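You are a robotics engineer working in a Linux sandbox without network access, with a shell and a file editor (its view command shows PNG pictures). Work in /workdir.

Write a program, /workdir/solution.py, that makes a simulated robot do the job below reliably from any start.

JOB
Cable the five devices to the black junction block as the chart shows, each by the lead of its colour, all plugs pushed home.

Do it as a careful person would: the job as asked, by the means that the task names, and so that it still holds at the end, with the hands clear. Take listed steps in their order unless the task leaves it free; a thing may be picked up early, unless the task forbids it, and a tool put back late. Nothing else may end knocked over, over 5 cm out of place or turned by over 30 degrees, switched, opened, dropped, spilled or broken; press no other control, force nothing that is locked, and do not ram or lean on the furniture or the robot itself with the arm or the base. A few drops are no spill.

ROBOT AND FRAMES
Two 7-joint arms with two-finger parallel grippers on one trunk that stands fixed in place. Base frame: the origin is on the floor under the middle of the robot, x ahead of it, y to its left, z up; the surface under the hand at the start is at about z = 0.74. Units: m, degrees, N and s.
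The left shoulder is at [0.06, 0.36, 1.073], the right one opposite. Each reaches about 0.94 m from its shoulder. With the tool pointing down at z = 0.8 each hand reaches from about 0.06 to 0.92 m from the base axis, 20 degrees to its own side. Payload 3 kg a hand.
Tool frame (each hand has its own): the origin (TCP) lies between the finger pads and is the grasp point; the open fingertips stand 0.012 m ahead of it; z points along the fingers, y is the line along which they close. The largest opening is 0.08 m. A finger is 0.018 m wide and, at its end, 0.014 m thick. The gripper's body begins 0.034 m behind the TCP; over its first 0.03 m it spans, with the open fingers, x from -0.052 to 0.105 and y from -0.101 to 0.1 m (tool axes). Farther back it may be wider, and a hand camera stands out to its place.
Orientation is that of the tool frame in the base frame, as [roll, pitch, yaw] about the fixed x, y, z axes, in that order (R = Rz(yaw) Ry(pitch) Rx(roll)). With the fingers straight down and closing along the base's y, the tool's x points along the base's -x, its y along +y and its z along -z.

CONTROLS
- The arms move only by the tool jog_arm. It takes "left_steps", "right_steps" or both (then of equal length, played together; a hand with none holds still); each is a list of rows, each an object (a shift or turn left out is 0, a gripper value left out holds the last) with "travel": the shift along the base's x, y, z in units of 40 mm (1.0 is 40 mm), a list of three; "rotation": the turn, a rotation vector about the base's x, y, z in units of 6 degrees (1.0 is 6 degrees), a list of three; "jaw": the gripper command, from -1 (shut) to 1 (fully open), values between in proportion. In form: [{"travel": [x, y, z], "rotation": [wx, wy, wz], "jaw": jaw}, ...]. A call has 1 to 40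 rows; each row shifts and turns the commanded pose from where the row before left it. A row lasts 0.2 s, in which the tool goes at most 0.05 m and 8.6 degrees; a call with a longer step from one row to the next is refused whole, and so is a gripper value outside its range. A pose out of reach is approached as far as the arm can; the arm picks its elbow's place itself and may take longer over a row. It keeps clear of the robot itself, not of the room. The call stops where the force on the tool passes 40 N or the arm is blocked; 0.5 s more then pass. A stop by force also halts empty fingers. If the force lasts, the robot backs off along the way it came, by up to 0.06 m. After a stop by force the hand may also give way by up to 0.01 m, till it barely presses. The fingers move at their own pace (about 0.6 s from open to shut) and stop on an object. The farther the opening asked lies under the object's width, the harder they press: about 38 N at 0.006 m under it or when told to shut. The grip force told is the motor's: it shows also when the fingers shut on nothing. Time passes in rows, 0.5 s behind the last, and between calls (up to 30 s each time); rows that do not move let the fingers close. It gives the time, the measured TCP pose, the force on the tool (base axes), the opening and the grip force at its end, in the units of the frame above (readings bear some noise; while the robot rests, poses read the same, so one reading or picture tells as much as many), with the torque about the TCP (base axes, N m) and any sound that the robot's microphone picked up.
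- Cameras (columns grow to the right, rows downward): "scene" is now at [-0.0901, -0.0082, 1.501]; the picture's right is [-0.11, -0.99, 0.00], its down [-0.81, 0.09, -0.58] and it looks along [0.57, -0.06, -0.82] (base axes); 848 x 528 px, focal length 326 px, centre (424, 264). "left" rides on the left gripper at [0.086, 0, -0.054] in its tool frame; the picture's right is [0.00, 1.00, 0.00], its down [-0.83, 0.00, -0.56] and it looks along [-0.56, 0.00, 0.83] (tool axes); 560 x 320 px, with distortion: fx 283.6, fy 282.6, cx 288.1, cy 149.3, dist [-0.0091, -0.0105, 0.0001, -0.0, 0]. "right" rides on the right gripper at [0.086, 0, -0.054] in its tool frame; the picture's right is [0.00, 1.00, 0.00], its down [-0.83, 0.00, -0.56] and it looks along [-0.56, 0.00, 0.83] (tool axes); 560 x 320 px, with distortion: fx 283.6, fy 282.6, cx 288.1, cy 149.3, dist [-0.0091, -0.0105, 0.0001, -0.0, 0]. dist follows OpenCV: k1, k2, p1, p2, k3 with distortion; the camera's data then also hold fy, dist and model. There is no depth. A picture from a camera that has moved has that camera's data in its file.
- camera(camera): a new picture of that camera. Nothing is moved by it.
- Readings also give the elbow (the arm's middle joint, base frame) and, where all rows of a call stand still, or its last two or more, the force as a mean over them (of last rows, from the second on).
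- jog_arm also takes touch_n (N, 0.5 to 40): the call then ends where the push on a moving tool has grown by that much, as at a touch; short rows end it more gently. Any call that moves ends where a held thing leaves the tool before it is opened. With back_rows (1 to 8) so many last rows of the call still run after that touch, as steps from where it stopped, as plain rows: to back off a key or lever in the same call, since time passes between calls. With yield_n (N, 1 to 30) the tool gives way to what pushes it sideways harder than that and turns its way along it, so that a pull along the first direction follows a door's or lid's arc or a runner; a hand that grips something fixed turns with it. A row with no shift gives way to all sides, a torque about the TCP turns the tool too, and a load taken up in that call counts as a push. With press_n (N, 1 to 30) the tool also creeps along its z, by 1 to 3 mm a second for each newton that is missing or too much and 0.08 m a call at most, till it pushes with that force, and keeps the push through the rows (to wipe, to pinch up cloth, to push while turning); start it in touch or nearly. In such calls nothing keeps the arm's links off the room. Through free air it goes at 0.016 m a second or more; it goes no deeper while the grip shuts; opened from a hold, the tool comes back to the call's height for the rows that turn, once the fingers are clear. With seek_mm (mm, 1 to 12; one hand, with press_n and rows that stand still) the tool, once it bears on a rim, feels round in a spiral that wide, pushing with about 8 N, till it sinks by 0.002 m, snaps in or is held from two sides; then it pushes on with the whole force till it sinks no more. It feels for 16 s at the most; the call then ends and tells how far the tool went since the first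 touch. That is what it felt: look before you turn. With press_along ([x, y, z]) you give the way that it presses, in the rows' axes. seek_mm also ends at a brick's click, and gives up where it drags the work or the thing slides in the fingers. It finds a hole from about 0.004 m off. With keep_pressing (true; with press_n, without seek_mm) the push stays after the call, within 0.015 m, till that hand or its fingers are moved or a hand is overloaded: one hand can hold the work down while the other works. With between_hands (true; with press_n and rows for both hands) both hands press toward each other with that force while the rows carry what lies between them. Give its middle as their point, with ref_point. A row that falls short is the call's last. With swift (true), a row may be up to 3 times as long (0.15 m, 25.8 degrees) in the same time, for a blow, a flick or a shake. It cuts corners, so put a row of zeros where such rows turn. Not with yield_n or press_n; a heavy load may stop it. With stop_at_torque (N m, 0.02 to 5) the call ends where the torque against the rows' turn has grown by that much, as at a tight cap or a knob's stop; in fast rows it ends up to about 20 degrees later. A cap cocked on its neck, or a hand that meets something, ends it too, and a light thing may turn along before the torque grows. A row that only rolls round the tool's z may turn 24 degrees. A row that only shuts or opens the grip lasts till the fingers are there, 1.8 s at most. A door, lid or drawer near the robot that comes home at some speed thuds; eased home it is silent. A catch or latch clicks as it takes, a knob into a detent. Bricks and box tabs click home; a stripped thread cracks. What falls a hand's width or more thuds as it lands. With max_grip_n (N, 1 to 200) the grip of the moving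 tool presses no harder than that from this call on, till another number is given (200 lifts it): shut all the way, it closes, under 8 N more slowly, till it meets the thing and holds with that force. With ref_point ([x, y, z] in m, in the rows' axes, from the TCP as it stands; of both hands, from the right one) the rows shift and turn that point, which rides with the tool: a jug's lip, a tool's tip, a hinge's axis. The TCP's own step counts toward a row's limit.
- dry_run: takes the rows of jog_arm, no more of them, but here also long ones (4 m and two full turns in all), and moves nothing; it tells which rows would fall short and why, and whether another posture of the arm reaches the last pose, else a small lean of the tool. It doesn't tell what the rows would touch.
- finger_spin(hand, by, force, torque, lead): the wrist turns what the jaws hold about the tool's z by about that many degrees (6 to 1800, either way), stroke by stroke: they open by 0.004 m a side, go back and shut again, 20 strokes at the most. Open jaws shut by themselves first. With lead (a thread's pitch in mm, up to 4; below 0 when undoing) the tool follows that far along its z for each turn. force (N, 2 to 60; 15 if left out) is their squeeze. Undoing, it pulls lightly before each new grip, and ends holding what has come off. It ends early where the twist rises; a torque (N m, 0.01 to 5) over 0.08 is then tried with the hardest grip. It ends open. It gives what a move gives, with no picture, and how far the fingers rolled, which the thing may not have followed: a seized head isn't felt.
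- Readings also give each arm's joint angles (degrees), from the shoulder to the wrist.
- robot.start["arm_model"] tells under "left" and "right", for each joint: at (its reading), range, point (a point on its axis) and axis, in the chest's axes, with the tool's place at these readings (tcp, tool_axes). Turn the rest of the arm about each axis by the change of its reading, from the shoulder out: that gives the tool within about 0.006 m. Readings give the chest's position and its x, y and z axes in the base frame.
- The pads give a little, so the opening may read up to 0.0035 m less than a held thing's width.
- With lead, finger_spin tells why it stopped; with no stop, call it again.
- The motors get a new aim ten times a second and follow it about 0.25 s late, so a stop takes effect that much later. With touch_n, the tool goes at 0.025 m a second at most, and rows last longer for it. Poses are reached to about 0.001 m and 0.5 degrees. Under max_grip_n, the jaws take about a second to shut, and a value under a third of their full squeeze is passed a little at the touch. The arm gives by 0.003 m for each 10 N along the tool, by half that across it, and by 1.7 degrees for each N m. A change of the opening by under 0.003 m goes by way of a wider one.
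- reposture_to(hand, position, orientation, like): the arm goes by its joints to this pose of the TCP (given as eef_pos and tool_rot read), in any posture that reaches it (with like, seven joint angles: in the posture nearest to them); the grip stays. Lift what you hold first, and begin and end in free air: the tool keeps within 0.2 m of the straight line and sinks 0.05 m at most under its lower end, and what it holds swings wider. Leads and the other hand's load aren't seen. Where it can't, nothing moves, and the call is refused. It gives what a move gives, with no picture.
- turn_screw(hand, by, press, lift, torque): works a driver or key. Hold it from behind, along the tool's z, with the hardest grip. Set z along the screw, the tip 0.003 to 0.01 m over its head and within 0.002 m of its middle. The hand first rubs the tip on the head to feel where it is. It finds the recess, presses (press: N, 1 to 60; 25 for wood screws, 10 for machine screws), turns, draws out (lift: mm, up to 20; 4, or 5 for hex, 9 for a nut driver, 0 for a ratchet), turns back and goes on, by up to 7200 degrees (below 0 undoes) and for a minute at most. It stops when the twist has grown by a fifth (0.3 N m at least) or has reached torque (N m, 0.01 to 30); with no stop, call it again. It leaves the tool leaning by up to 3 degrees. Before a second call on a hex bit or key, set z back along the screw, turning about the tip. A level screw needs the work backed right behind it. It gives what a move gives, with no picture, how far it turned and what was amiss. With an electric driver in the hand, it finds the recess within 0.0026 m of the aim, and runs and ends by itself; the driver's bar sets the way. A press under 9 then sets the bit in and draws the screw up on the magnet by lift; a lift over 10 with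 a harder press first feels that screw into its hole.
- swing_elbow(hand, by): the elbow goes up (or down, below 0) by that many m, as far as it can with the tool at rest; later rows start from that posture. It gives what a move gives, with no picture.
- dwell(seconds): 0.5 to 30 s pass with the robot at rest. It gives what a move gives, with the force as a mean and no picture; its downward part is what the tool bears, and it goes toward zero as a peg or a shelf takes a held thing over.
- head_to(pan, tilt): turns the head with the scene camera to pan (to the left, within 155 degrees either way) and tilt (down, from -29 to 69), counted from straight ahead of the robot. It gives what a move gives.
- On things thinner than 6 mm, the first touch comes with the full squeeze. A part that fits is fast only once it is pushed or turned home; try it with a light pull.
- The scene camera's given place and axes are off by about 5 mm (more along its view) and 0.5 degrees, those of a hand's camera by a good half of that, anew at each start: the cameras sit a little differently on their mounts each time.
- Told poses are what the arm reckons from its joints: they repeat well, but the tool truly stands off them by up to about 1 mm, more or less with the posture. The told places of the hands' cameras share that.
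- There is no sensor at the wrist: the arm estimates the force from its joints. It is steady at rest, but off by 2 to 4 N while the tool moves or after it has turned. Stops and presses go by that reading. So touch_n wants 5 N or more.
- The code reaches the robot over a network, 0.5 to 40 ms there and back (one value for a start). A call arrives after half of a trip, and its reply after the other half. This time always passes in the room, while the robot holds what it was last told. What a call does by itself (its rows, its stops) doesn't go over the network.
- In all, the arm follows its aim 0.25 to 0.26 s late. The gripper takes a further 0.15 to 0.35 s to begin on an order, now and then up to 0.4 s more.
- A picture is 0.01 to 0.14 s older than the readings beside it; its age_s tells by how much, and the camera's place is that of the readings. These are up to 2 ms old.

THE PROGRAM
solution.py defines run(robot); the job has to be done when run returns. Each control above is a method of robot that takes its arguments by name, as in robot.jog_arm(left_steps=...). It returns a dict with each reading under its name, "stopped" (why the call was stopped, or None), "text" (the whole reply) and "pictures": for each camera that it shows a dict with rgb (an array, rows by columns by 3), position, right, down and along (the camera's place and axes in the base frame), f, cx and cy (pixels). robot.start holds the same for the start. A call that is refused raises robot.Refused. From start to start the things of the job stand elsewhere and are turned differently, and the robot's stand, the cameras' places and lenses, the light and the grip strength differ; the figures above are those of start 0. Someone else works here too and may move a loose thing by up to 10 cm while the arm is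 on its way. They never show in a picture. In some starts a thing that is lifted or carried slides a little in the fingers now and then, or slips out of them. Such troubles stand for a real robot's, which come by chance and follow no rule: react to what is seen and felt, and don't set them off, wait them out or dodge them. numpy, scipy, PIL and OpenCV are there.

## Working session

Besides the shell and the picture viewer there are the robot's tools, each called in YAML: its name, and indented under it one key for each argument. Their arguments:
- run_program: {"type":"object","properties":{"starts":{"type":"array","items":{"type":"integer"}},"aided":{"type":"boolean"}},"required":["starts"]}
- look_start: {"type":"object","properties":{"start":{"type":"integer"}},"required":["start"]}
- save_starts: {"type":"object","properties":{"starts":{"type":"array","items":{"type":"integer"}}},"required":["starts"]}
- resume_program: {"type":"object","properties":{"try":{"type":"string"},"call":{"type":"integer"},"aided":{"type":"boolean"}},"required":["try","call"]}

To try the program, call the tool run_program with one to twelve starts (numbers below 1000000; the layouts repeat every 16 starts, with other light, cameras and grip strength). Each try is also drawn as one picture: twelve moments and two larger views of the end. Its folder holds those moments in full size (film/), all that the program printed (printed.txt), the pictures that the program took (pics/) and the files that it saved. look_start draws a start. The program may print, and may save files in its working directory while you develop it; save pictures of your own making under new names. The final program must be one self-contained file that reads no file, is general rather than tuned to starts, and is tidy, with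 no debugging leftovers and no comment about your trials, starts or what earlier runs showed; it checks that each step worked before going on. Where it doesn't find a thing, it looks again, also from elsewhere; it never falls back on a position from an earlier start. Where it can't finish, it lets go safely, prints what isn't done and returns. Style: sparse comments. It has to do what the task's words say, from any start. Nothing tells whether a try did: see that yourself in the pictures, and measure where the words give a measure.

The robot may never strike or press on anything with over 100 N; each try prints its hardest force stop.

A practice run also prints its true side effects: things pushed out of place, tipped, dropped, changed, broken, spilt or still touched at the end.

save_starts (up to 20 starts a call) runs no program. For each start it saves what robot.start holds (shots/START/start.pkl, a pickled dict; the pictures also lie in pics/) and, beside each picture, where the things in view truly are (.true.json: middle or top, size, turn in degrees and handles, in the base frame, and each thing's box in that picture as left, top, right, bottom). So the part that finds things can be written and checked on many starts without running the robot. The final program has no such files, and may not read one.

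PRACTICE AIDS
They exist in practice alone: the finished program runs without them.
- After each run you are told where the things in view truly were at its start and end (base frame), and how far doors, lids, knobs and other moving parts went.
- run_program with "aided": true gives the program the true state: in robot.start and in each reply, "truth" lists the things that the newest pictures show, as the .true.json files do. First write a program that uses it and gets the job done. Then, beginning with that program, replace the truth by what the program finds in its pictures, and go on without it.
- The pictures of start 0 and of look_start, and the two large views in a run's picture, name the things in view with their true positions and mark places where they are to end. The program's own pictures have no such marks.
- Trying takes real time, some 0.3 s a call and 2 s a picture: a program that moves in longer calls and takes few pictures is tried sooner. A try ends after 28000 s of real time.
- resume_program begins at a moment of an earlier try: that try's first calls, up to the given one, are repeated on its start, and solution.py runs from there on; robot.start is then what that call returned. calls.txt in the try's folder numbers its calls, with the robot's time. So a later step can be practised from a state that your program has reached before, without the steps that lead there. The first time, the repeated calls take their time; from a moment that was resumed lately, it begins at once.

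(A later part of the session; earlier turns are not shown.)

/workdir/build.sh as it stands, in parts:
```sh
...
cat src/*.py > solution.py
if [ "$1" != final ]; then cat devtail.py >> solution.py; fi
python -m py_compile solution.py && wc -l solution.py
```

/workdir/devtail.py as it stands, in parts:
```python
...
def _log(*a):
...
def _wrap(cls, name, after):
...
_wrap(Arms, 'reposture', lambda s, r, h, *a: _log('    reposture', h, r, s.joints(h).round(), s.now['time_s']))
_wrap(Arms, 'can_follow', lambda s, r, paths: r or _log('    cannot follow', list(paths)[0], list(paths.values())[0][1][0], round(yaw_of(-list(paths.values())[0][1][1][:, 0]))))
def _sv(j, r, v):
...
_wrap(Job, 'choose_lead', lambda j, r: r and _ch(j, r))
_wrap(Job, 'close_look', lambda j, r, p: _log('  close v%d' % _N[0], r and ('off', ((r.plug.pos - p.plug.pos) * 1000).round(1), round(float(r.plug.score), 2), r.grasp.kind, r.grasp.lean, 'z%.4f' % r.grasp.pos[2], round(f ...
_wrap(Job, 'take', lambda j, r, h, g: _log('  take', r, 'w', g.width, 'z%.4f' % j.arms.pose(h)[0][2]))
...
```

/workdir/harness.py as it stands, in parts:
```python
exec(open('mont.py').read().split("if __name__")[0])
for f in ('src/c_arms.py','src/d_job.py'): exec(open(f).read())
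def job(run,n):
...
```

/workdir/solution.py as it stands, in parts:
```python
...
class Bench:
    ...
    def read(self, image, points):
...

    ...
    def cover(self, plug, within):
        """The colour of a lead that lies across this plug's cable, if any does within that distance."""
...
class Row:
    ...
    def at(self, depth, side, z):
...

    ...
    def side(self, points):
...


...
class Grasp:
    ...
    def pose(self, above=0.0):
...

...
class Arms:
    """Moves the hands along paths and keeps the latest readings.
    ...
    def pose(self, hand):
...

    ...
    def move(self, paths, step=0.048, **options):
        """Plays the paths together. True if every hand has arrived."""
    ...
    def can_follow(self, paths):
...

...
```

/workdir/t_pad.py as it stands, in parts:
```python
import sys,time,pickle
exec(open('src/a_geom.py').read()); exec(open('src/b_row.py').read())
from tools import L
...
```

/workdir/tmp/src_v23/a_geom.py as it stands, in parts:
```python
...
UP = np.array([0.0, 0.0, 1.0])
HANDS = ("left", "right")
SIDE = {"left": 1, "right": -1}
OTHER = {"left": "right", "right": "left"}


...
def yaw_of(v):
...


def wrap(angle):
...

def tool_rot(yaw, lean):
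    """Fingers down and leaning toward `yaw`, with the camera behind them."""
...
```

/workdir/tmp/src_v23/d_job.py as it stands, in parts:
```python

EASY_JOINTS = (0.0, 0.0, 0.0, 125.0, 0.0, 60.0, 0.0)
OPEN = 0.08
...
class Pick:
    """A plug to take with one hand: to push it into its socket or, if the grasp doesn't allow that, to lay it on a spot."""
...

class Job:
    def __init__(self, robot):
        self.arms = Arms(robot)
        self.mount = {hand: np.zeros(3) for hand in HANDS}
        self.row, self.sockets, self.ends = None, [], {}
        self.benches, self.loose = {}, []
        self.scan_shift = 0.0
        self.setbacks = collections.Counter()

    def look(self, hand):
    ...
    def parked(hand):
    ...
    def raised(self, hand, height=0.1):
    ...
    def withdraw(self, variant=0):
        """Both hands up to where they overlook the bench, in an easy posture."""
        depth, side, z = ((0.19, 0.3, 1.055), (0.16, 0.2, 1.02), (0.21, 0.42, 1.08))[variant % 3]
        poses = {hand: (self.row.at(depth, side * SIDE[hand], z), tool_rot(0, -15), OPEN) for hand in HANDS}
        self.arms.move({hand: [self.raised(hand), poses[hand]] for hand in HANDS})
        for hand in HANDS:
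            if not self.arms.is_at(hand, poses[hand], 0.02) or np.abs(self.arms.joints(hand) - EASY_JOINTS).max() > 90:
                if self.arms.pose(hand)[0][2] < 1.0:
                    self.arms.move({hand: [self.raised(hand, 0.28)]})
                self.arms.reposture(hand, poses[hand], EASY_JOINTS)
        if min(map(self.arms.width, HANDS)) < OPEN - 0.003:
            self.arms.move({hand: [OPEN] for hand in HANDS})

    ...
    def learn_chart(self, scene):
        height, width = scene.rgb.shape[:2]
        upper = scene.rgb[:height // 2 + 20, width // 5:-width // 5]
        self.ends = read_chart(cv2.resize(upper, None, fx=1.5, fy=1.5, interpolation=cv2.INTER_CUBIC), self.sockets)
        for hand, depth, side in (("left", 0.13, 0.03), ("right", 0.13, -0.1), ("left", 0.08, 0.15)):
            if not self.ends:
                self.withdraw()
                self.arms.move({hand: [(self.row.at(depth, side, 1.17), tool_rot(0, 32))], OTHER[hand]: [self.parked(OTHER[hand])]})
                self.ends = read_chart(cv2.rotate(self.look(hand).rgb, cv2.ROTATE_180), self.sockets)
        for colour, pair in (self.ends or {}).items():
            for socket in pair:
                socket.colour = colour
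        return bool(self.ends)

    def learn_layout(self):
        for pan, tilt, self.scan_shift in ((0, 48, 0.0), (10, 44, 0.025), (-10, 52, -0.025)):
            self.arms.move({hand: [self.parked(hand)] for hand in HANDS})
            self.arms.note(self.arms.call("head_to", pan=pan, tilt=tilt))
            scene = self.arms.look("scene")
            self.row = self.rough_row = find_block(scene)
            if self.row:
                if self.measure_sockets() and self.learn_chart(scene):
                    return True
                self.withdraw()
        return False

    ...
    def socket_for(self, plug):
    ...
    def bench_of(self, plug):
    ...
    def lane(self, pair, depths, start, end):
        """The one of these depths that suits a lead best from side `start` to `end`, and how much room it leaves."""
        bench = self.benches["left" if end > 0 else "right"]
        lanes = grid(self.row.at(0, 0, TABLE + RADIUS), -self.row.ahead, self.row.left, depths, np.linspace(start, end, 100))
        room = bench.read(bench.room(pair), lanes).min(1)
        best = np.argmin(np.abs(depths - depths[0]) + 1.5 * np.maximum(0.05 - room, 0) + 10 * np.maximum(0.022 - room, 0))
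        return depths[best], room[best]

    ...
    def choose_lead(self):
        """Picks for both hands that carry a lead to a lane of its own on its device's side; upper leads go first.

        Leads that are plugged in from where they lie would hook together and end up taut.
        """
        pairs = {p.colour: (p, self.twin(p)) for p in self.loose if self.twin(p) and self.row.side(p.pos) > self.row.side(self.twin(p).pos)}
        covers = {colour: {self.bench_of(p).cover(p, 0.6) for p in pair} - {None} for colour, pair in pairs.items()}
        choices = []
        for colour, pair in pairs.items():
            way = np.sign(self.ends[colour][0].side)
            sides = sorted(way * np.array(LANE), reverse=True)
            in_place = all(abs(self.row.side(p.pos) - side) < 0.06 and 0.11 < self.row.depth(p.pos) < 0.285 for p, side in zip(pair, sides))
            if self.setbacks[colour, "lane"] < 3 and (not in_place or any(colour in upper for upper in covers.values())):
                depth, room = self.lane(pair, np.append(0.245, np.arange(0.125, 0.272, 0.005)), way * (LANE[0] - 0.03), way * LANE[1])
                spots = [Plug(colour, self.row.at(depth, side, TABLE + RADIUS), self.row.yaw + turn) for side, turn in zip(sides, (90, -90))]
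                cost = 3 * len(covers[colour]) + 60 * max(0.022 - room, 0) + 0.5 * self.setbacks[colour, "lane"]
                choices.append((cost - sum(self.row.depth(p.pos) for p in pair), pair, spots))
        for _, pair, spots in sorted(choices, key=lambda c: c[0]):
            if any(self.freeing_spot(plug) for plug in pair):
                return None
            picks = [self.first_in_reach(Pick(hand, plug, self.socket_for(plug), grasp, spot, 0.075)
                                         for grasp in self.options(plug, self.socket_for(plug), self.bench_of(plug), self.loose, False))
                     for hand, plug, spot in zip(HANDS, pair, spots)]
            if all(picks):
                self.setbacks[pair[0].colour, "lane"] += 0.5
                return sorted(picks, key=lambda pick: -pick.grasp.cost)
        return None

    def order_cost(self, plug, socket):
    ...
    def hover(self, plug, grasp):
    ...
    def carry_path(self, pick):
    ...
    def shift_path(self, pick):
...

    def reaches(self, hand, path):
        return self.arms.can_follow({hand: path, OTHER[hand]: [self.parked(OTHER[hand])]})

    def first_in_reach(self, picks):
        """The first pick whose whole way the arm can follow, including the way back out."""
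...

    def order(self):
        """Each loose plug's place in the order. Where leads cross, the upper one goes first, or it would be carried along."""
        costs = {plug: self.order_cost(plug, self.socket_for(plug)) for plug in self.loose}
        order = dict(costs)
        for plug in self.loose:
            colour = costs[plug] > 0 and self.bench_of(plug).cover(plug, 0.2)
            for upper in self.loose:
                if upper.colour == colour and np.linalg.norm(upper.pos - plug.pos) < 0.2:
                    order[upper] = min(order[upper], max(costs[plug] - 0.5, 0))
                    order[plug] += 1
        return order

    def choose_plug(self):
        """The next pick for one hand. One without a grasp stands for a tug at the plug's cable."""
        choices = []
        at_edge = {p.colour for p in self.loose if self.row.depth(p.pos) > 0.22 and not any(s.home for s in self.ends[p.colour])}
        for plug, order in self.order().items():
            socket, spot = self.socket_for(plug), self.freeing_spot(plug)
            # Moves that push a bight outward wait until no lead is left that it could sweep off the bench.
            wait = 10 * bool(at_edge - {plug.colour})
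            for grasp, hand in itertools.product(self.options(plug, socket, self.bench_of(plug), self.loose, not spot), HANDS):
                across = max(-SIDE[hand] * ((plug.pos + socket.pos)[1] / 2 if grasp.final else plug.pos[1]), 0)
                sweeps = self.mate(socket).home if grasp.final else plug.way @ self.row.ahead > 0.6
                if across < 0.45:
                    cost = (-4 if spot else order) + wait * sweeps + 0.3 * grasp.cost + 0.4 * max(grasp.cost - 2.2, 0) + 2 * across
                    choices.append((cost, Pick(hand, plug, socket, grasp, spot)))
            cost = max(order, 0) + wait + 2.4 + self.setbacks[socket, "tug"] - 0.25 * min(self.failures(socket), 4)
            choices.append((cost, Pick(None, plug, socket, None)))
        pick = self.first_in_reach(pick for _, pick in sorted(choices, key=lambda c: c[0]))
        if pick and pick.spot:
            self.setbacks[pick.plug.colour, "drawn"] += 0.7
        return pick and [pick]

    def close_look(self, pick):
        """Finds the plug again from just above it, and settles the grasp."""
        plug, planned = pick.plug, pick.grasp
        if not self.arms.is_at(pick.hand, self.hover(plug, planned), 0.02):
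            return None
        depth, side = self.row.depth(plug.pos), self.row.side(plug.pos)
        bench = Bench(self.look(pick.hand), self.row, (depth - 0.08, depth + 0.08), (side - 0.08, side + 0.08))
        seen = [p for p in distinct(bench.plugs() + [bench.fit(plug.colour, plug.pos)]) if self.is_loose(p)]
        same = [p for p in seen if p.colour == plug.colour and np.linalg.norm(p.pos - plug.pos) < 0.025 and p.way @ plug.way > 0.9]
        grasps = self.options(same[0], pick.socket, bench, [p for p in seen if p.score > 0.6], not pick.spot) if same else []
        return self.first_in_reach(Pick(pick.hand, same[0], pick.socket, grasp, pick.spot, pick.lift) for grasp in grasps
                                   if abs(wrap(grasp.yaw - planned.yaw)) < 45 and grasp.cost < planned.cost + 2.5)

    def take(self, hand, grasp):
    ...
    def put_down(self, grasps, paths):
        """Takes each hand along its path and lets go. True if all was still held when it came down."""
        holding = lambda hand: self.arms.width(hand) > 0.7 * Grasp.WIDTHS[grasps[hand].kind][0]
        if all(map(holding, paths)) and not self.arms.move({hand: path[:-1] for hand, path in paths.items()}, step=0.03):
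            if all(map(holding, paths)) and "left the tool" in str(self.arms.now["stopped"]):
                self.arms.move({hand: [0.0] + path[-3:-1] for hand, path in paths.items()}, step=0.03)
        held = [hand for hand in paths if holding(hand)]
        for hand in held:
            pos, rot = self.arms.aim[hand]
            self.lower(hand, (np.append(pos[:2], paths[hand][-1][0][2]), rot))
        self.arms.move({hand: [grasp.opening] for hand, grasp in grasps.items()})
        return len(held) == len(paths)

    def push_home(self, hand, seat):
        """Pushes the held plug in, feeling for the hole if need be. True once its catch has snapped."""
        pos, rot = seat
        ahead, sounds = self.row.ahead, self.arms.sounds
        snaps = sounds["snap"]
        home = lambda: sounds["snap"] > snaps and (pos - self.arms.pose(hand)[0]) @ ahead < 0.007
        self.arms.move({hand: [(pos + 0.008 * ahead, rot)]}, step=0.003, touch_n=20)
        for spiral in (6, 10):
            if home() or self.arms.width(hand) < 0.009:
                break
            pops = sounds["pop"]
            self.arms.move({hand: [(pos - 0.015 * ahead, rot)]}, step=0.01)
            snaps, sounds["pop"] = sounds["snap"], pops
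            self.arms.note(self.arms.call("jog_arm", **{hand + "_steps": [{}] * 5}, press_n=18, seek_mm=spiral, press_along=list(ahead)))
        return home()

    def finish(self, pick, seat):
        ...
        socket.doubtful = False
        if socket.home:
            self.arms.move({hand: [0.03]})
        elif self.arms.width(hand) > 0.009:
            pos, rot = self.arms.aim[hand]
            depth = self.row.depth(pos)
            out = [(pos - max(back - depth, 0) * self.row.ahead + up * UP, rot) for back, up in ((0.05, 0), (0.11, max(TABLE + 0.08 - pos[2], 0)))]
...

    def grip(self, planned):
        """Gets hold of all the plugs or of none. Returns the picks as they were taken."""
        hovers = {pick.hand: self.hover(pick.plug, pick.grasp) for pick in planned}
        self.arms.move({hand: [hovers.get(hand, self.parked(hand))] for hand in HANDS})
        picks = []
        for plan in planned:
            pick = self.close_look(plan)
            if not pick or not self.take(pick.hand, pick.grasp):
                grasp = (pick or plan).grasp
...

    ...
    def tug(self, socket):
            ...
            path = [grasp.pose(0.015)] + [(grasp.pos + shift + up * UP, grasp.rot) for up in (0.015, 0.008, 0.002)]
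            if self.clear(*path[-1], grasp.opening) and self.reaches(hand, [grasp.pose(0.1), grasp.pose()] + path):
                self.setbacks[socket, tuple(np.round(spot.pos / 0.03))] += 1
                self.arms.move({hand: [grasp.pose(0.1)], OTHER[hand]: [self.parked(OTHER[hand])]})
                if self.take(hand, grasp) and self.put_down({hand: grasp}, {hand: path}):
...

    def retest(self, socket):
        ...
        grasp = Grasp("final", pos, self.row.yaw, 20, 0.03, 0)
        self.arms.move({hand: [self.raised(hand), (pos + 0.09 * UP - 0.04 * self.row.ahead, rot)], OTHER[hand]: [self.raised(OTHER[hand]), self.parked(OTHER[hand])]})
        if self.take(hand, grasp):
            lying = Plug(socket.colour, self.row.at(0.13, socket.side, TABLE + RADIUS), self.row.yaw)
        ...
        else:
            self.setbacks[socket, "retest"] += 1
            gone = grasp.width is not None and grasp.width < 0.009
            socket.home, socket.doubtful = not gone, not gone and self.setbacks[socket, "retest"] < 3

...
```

View /workdir/tmp/b.png

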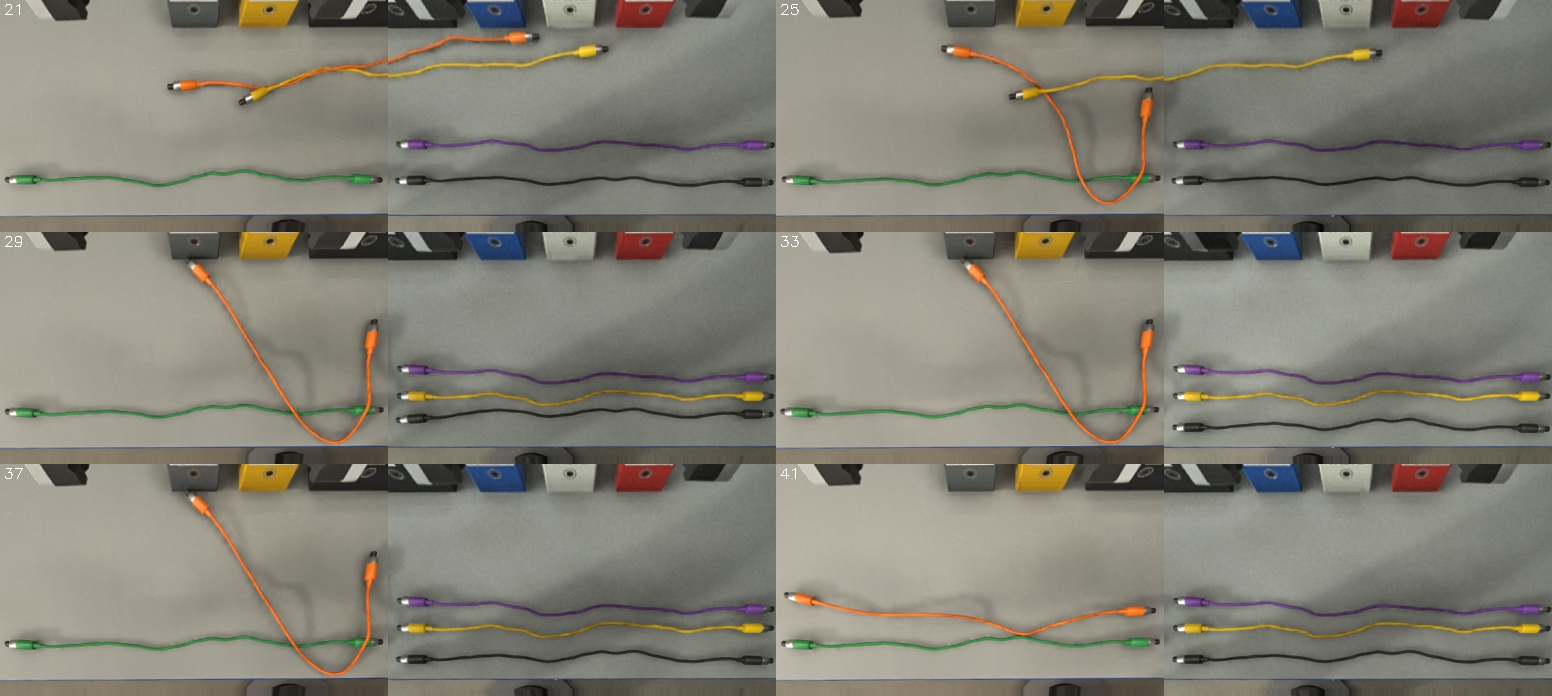

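View /workdir/tmp/a.png

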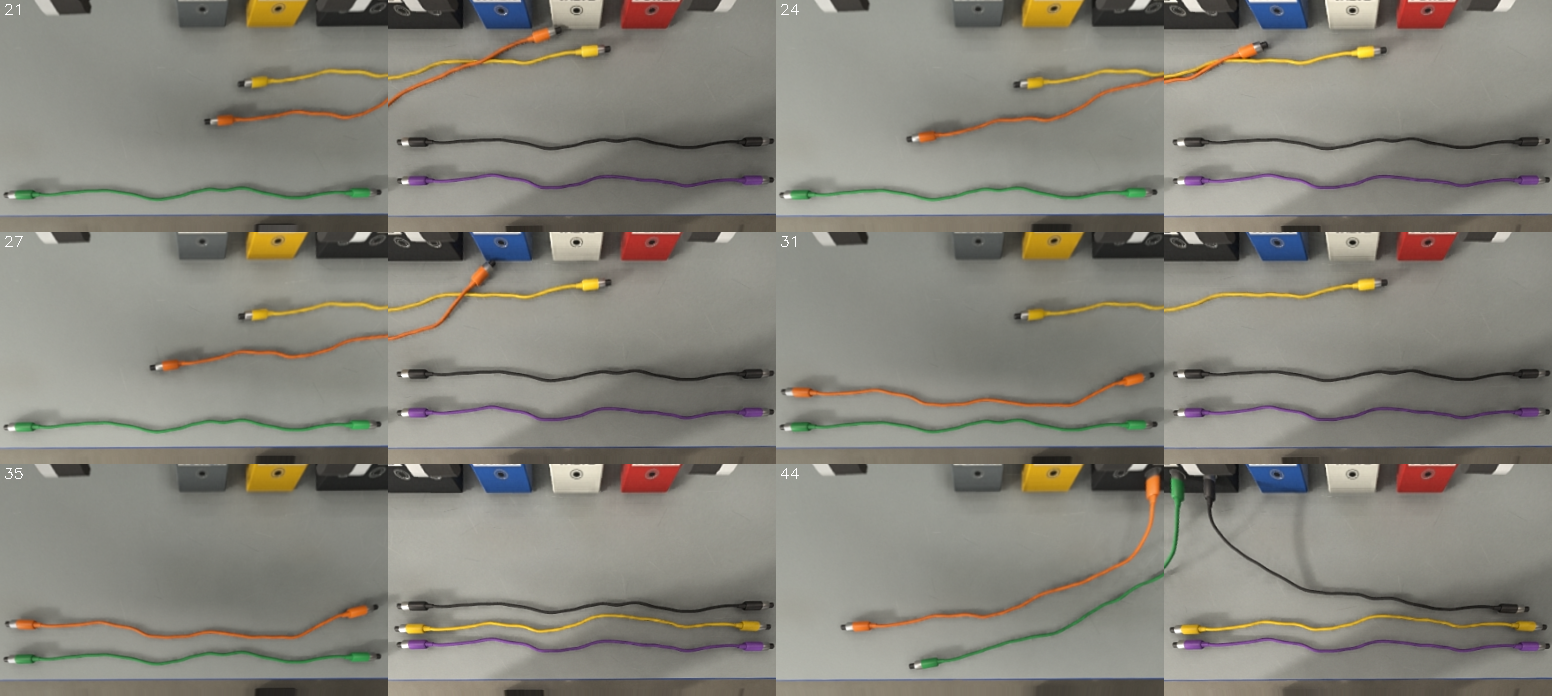

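```bash
cd /workdir; python - <<'E'
import re
p='src/d_job.py'; s=open(p).read()
def rep(a,b,n=1):
    global s
    assert s.count(a)==n,(a,s.count(a))
    s=s.replace(a,b)
rep("EASY_JOINTS = (0.0, 0.0, 0.0, 125.0, 0.0, 60.0, 0.0)","EASY_JOINTS = (0.0, -20.0, 0.0, 140.0, 0.0, 70.0, 0.0)")
rep("EASY_JOINTS).max() > 90","EASY_JOINTS).max() > 50")
rep("1.5 * np.maximum(0.05 - room, 0) + 10 * np.maximum(0.022 - room, 0))","4 * np.maximum(0.045 - room, 0) + 10 * np.maximum(0.022 - room, 0))")
rep('''        covers = {colour: {self.bench_of(p).cover(p, 0.6) for p in pair} - {None} for colour, pair in pairs.items()}
''','''        covers = {p: self.bench_of(p).cover(p, 0.6) for p in self.loose}
''')
rep('''            if self.setbacks[colour, "lane"] < 3 and (not in_place or any(colour in upper for upper in covers.values())):
''','''            on_top = any(upper == colour and way * self.row.side(p.pos) > 0 for p, upper in covers.items())
            if self.setbacks[colour, "lane"] < 3 and (on_top or not in_place):
''')
rep("cost = 3 * len(covers[colour]) + 60","cost = 3 * len({covers[p] for p in pair} - {None}) + 60")
rep('''            picks = [self.first_in_reach(Pick(hand, plug, self.socket_for(plug), grasp, spot, 0.075)
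                                         for grasp in self.options(plug, self.socket_for(plug), self.bench_of(plug), self.loose, False))
                     for hand, plug, spot in zip(HANDS, pair, spots)]
            if all(picks):
                self.setbacks[pair[0].colour, "lane"] += 0.5
                return sorted(picks, key=lambda pick: -pick.grasp.cost)
        return None
''','''            options = [[Pick(hand, plug, self.socket_for(plug), grasp, spot, 0.06)
                        for grasp in self.options(plug, self.socket_for(plug), self.bench_of(plug), self.loose, False)]
                       for hand, plug, spot in zip(HANDS, pair, spots)]
            options = [list(itertools.islice(filter(self.in_reach, own), 3)) for own in options]
            for picks in sorted(itertools.product(*options), key=lambda both: sum(pick.grasp.cost for pick in both)):
                if self.in_reach(*picks):
                    self.setbacks[pair[0].colour, "lane"] += 0.5
                    return sorted(picks, key=lambda pick: -pick.grasp.cost)
        return None
''')
i=s.index("    def reaches(self, hand, path):"); j=s.index("    def order(self):")
s=s[:i]+'''    def alone(self, paths):
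        """The paths, with a hand that has none sent out of the way."""
        return {hand: paths.get(hand, [self.parked(hand)]) for hand in HANDS}

    def in_reach(self, *picks):
        """Whether the arms can follow the whole way of these picks, including the way back out."""
        routes = {}
        for pick in picks:
            path = self.carry_path(pick) if pick.grasp.final else self.shift_path(pick)
            routes[pick.hand] = [self.hover(pick.plug, pick.grasp), pick.grasp.pose(), *path, (path[-1][0] + 0.035 * UP, path[-1][1])]
        return self.arms.can_follow(self.alone(routes))

'''+s[j:]
rep('''                    cost = (-4 if spot else order) + wait * sweeps + 0.3 * grasp.cost + 0.4 * max(grasp.cost - 2.2, 0) + 2 * across
''','''                    cost = (-4 if spot else order) + wait * sweeps + 0.3 * grasp.cost + 0.4 * max(grasp.cost - 2.2, 0) + 2 * across
                    cost += 0.5 * cramped(hand, grasp)
''')
rep("pick = self.first_in_reach(pick for _, pick in sorted(choices, key=lambda c: c[0]))","pick = next((pick for _, pick in sorted(choices, key=lambda c: c[0]) if not pick.grasp or self.in_reach(pick)), None)")
rep("    def close_look(self, pick):","    def close_look(self, pick, partners):")
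rep('''        return self.first_in_reach(Pick(pick.hand, same[0], pick.socket, grasp, pick.spot, pick.lift) for grasp in grasps
                                   if abs(wrap(grasp.yaw - planned.yaw)) < 45 and grasp.cost < planned.cost + 2.5)
''','''        picks = [Pick(pick.hand, same[0], pick.socket, grasp, pick.spot, pick.lift) for grasp in grasps
                 if abs(wrap(grasp.yaw - planned.yaw)) < 45 and grasp.cost < planned.cost + 2.5]
        return next((pick for pick in picks if self.in_reach(pick, *partners)), None)
''')
rep('''        if all(map(holding, paths)) and not self.arms.move({hand: path[:-1] for hand, path in paths.items()}, step=0.03):
            if all(map(holding, paths)) and "left the tool" in str(self.arms.now["stopped"]):
                self.arms.move({hand: [0.0] + path[-3:-1] for hand, path in paths.items()}, step=0.03)
''','''        for first in (0, -3):
            if not all(map(holding, paths)):
                break
            self.arms.move({hand: path[first:-1] for hand, path in paths.items()}, step=0.03)
            if "left the tool" not in str(self.arms.now["stopped"]):
                break
            self.arms.move({hand: [0.0] * 3 for hand in paths})
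''')
rep("[(pos + 0.008 * ahead, rot)]}, step=0.003","[(pos + 0.011 * ahead, rot)]}, step=0.003")
rep('''            self.arms.move({hand: [0.03]})
''','''            self.arms.move({hand: [0.03]})
            # A hand that can't rise straight may jostle the plug.
            socket.doubtful = not self.arms.move({hand: [self.raised(hand, 0.16)]}) and self.setbacks[socket, "retest"] < 2
''')
rep('''        hovers = {pick.hand: self.hover(pick.plug, pick.grasp) for pick in planned}
        self.arms.move({hand: [hovers.get(hand, self.parked(hand))] for hand in HANDS})
        picks = []
        for plan in planned:
            pick = self.close_look(plan)
''','''        self.arms.move(self.alone({pick.hand: [self.hover(pick.plug, pick.grasp)] for pick in planned}))
        picks = []
        for plan in planned:
            pick = self.close_look(plan, picks + planned[len(picks) + 1:])
''')
rep("self.reaches(hand, [grasp.pose(0.1), grasp.pose()] + path):","self.arms.can_follow(self.alone({hand: [grasp.pose(0.1), grasp.pose()] + path})):")
rep("self.arms.move({hand: [grasp.pose(0.1)], OTHER[hand]: [self.parked(OTHER[hand])]})","self.arms.move(self.alone({hand: [grasp.pose(0.1)]}))")
rep("self.arms.move({hand: [(self.row.at(depth, side, 1.17), tool_rot(0, 32))], OTHER[hand]: [self.parked(OTHER[hand])]})","self.arms.move(self.alone({hand: [(self.row.at(depth, side, 1.17), tool_rot(0, 32))]}))")
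rep("self.arms.move({hand: [self.parked(hand)] for hand in HANDS})","self.arms.move(self.alone({}))")
rep('''        self.arms.move({hand: [self.raised(hand), (pos + 0.09 * UP - 0.04 * self.row.ahead, rot)], OTHER[hand]: [self.raised(OTHER[hand]), self.parked(OTHER[hand])]})
''','''        self.setbacks[socket, "retest"] += 1
        self.arms.move(self.alone({hand: [(pos + 0.09 * UP - 0.04 * self.row.ahead, rot)]}))
''')
rep('''            self.setbacks[socket, "retest"] += 1
            gone =''','''            gone =''')
rep('''class Job:
''','''def cramped(hand, grasp):
    """Whether the hand would lean inward close to its own shoulder, which winds its wrist up."""
    return SIDE[hand] * grasp.yaw < -45 and np.hypot(grasp.pos[0] - 0.06, grasp.pos[1] - 0.36 * SIDE[hand]) < 0.41


class Job:
''')
open(p,'w').write(s)
p='src/a_geom.py'; s=open(p).read()
rep('OTHER = {"left": "right", "right": "left"}\n','')
open(p,'w').write(s)
p='devtail.py'; s=open(p).read()
rep("lambda j, r, p: _log('  close v%d'","lambda j, r, p, o: _log('  close v%d'")
rep("_log('    cannot follow', list(paths)[0], list(paths.values())[0][1][0], round(yaw_of(-list(paths.values())[0][1][1][:, 0])))","_log('    cannot follow', [(h, p[1][0], round(yaw_of(-p[1][1][:, 0]))) for h, p in paths.items() if len(p) > 1], s._why)")
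s+='''
_wrap(Arms, 'call', lambda s, r, name, **k: name == 'dry_run' and setattr(s, '_why', r['text'][:260].replace('\\n', ' ')))
Arms._why = ''
_wrap(Job, 'finish', lambda j, r, p, seat: p.socket.doubtful and _log('  DOUBT'))
'''
open(p,'w').write(s)
E
grep -n OTHER src/*.py; ./build.sh; python -m pyflakes solution.py 2>/dev/null | head
```

```text
1299 solution.py
```

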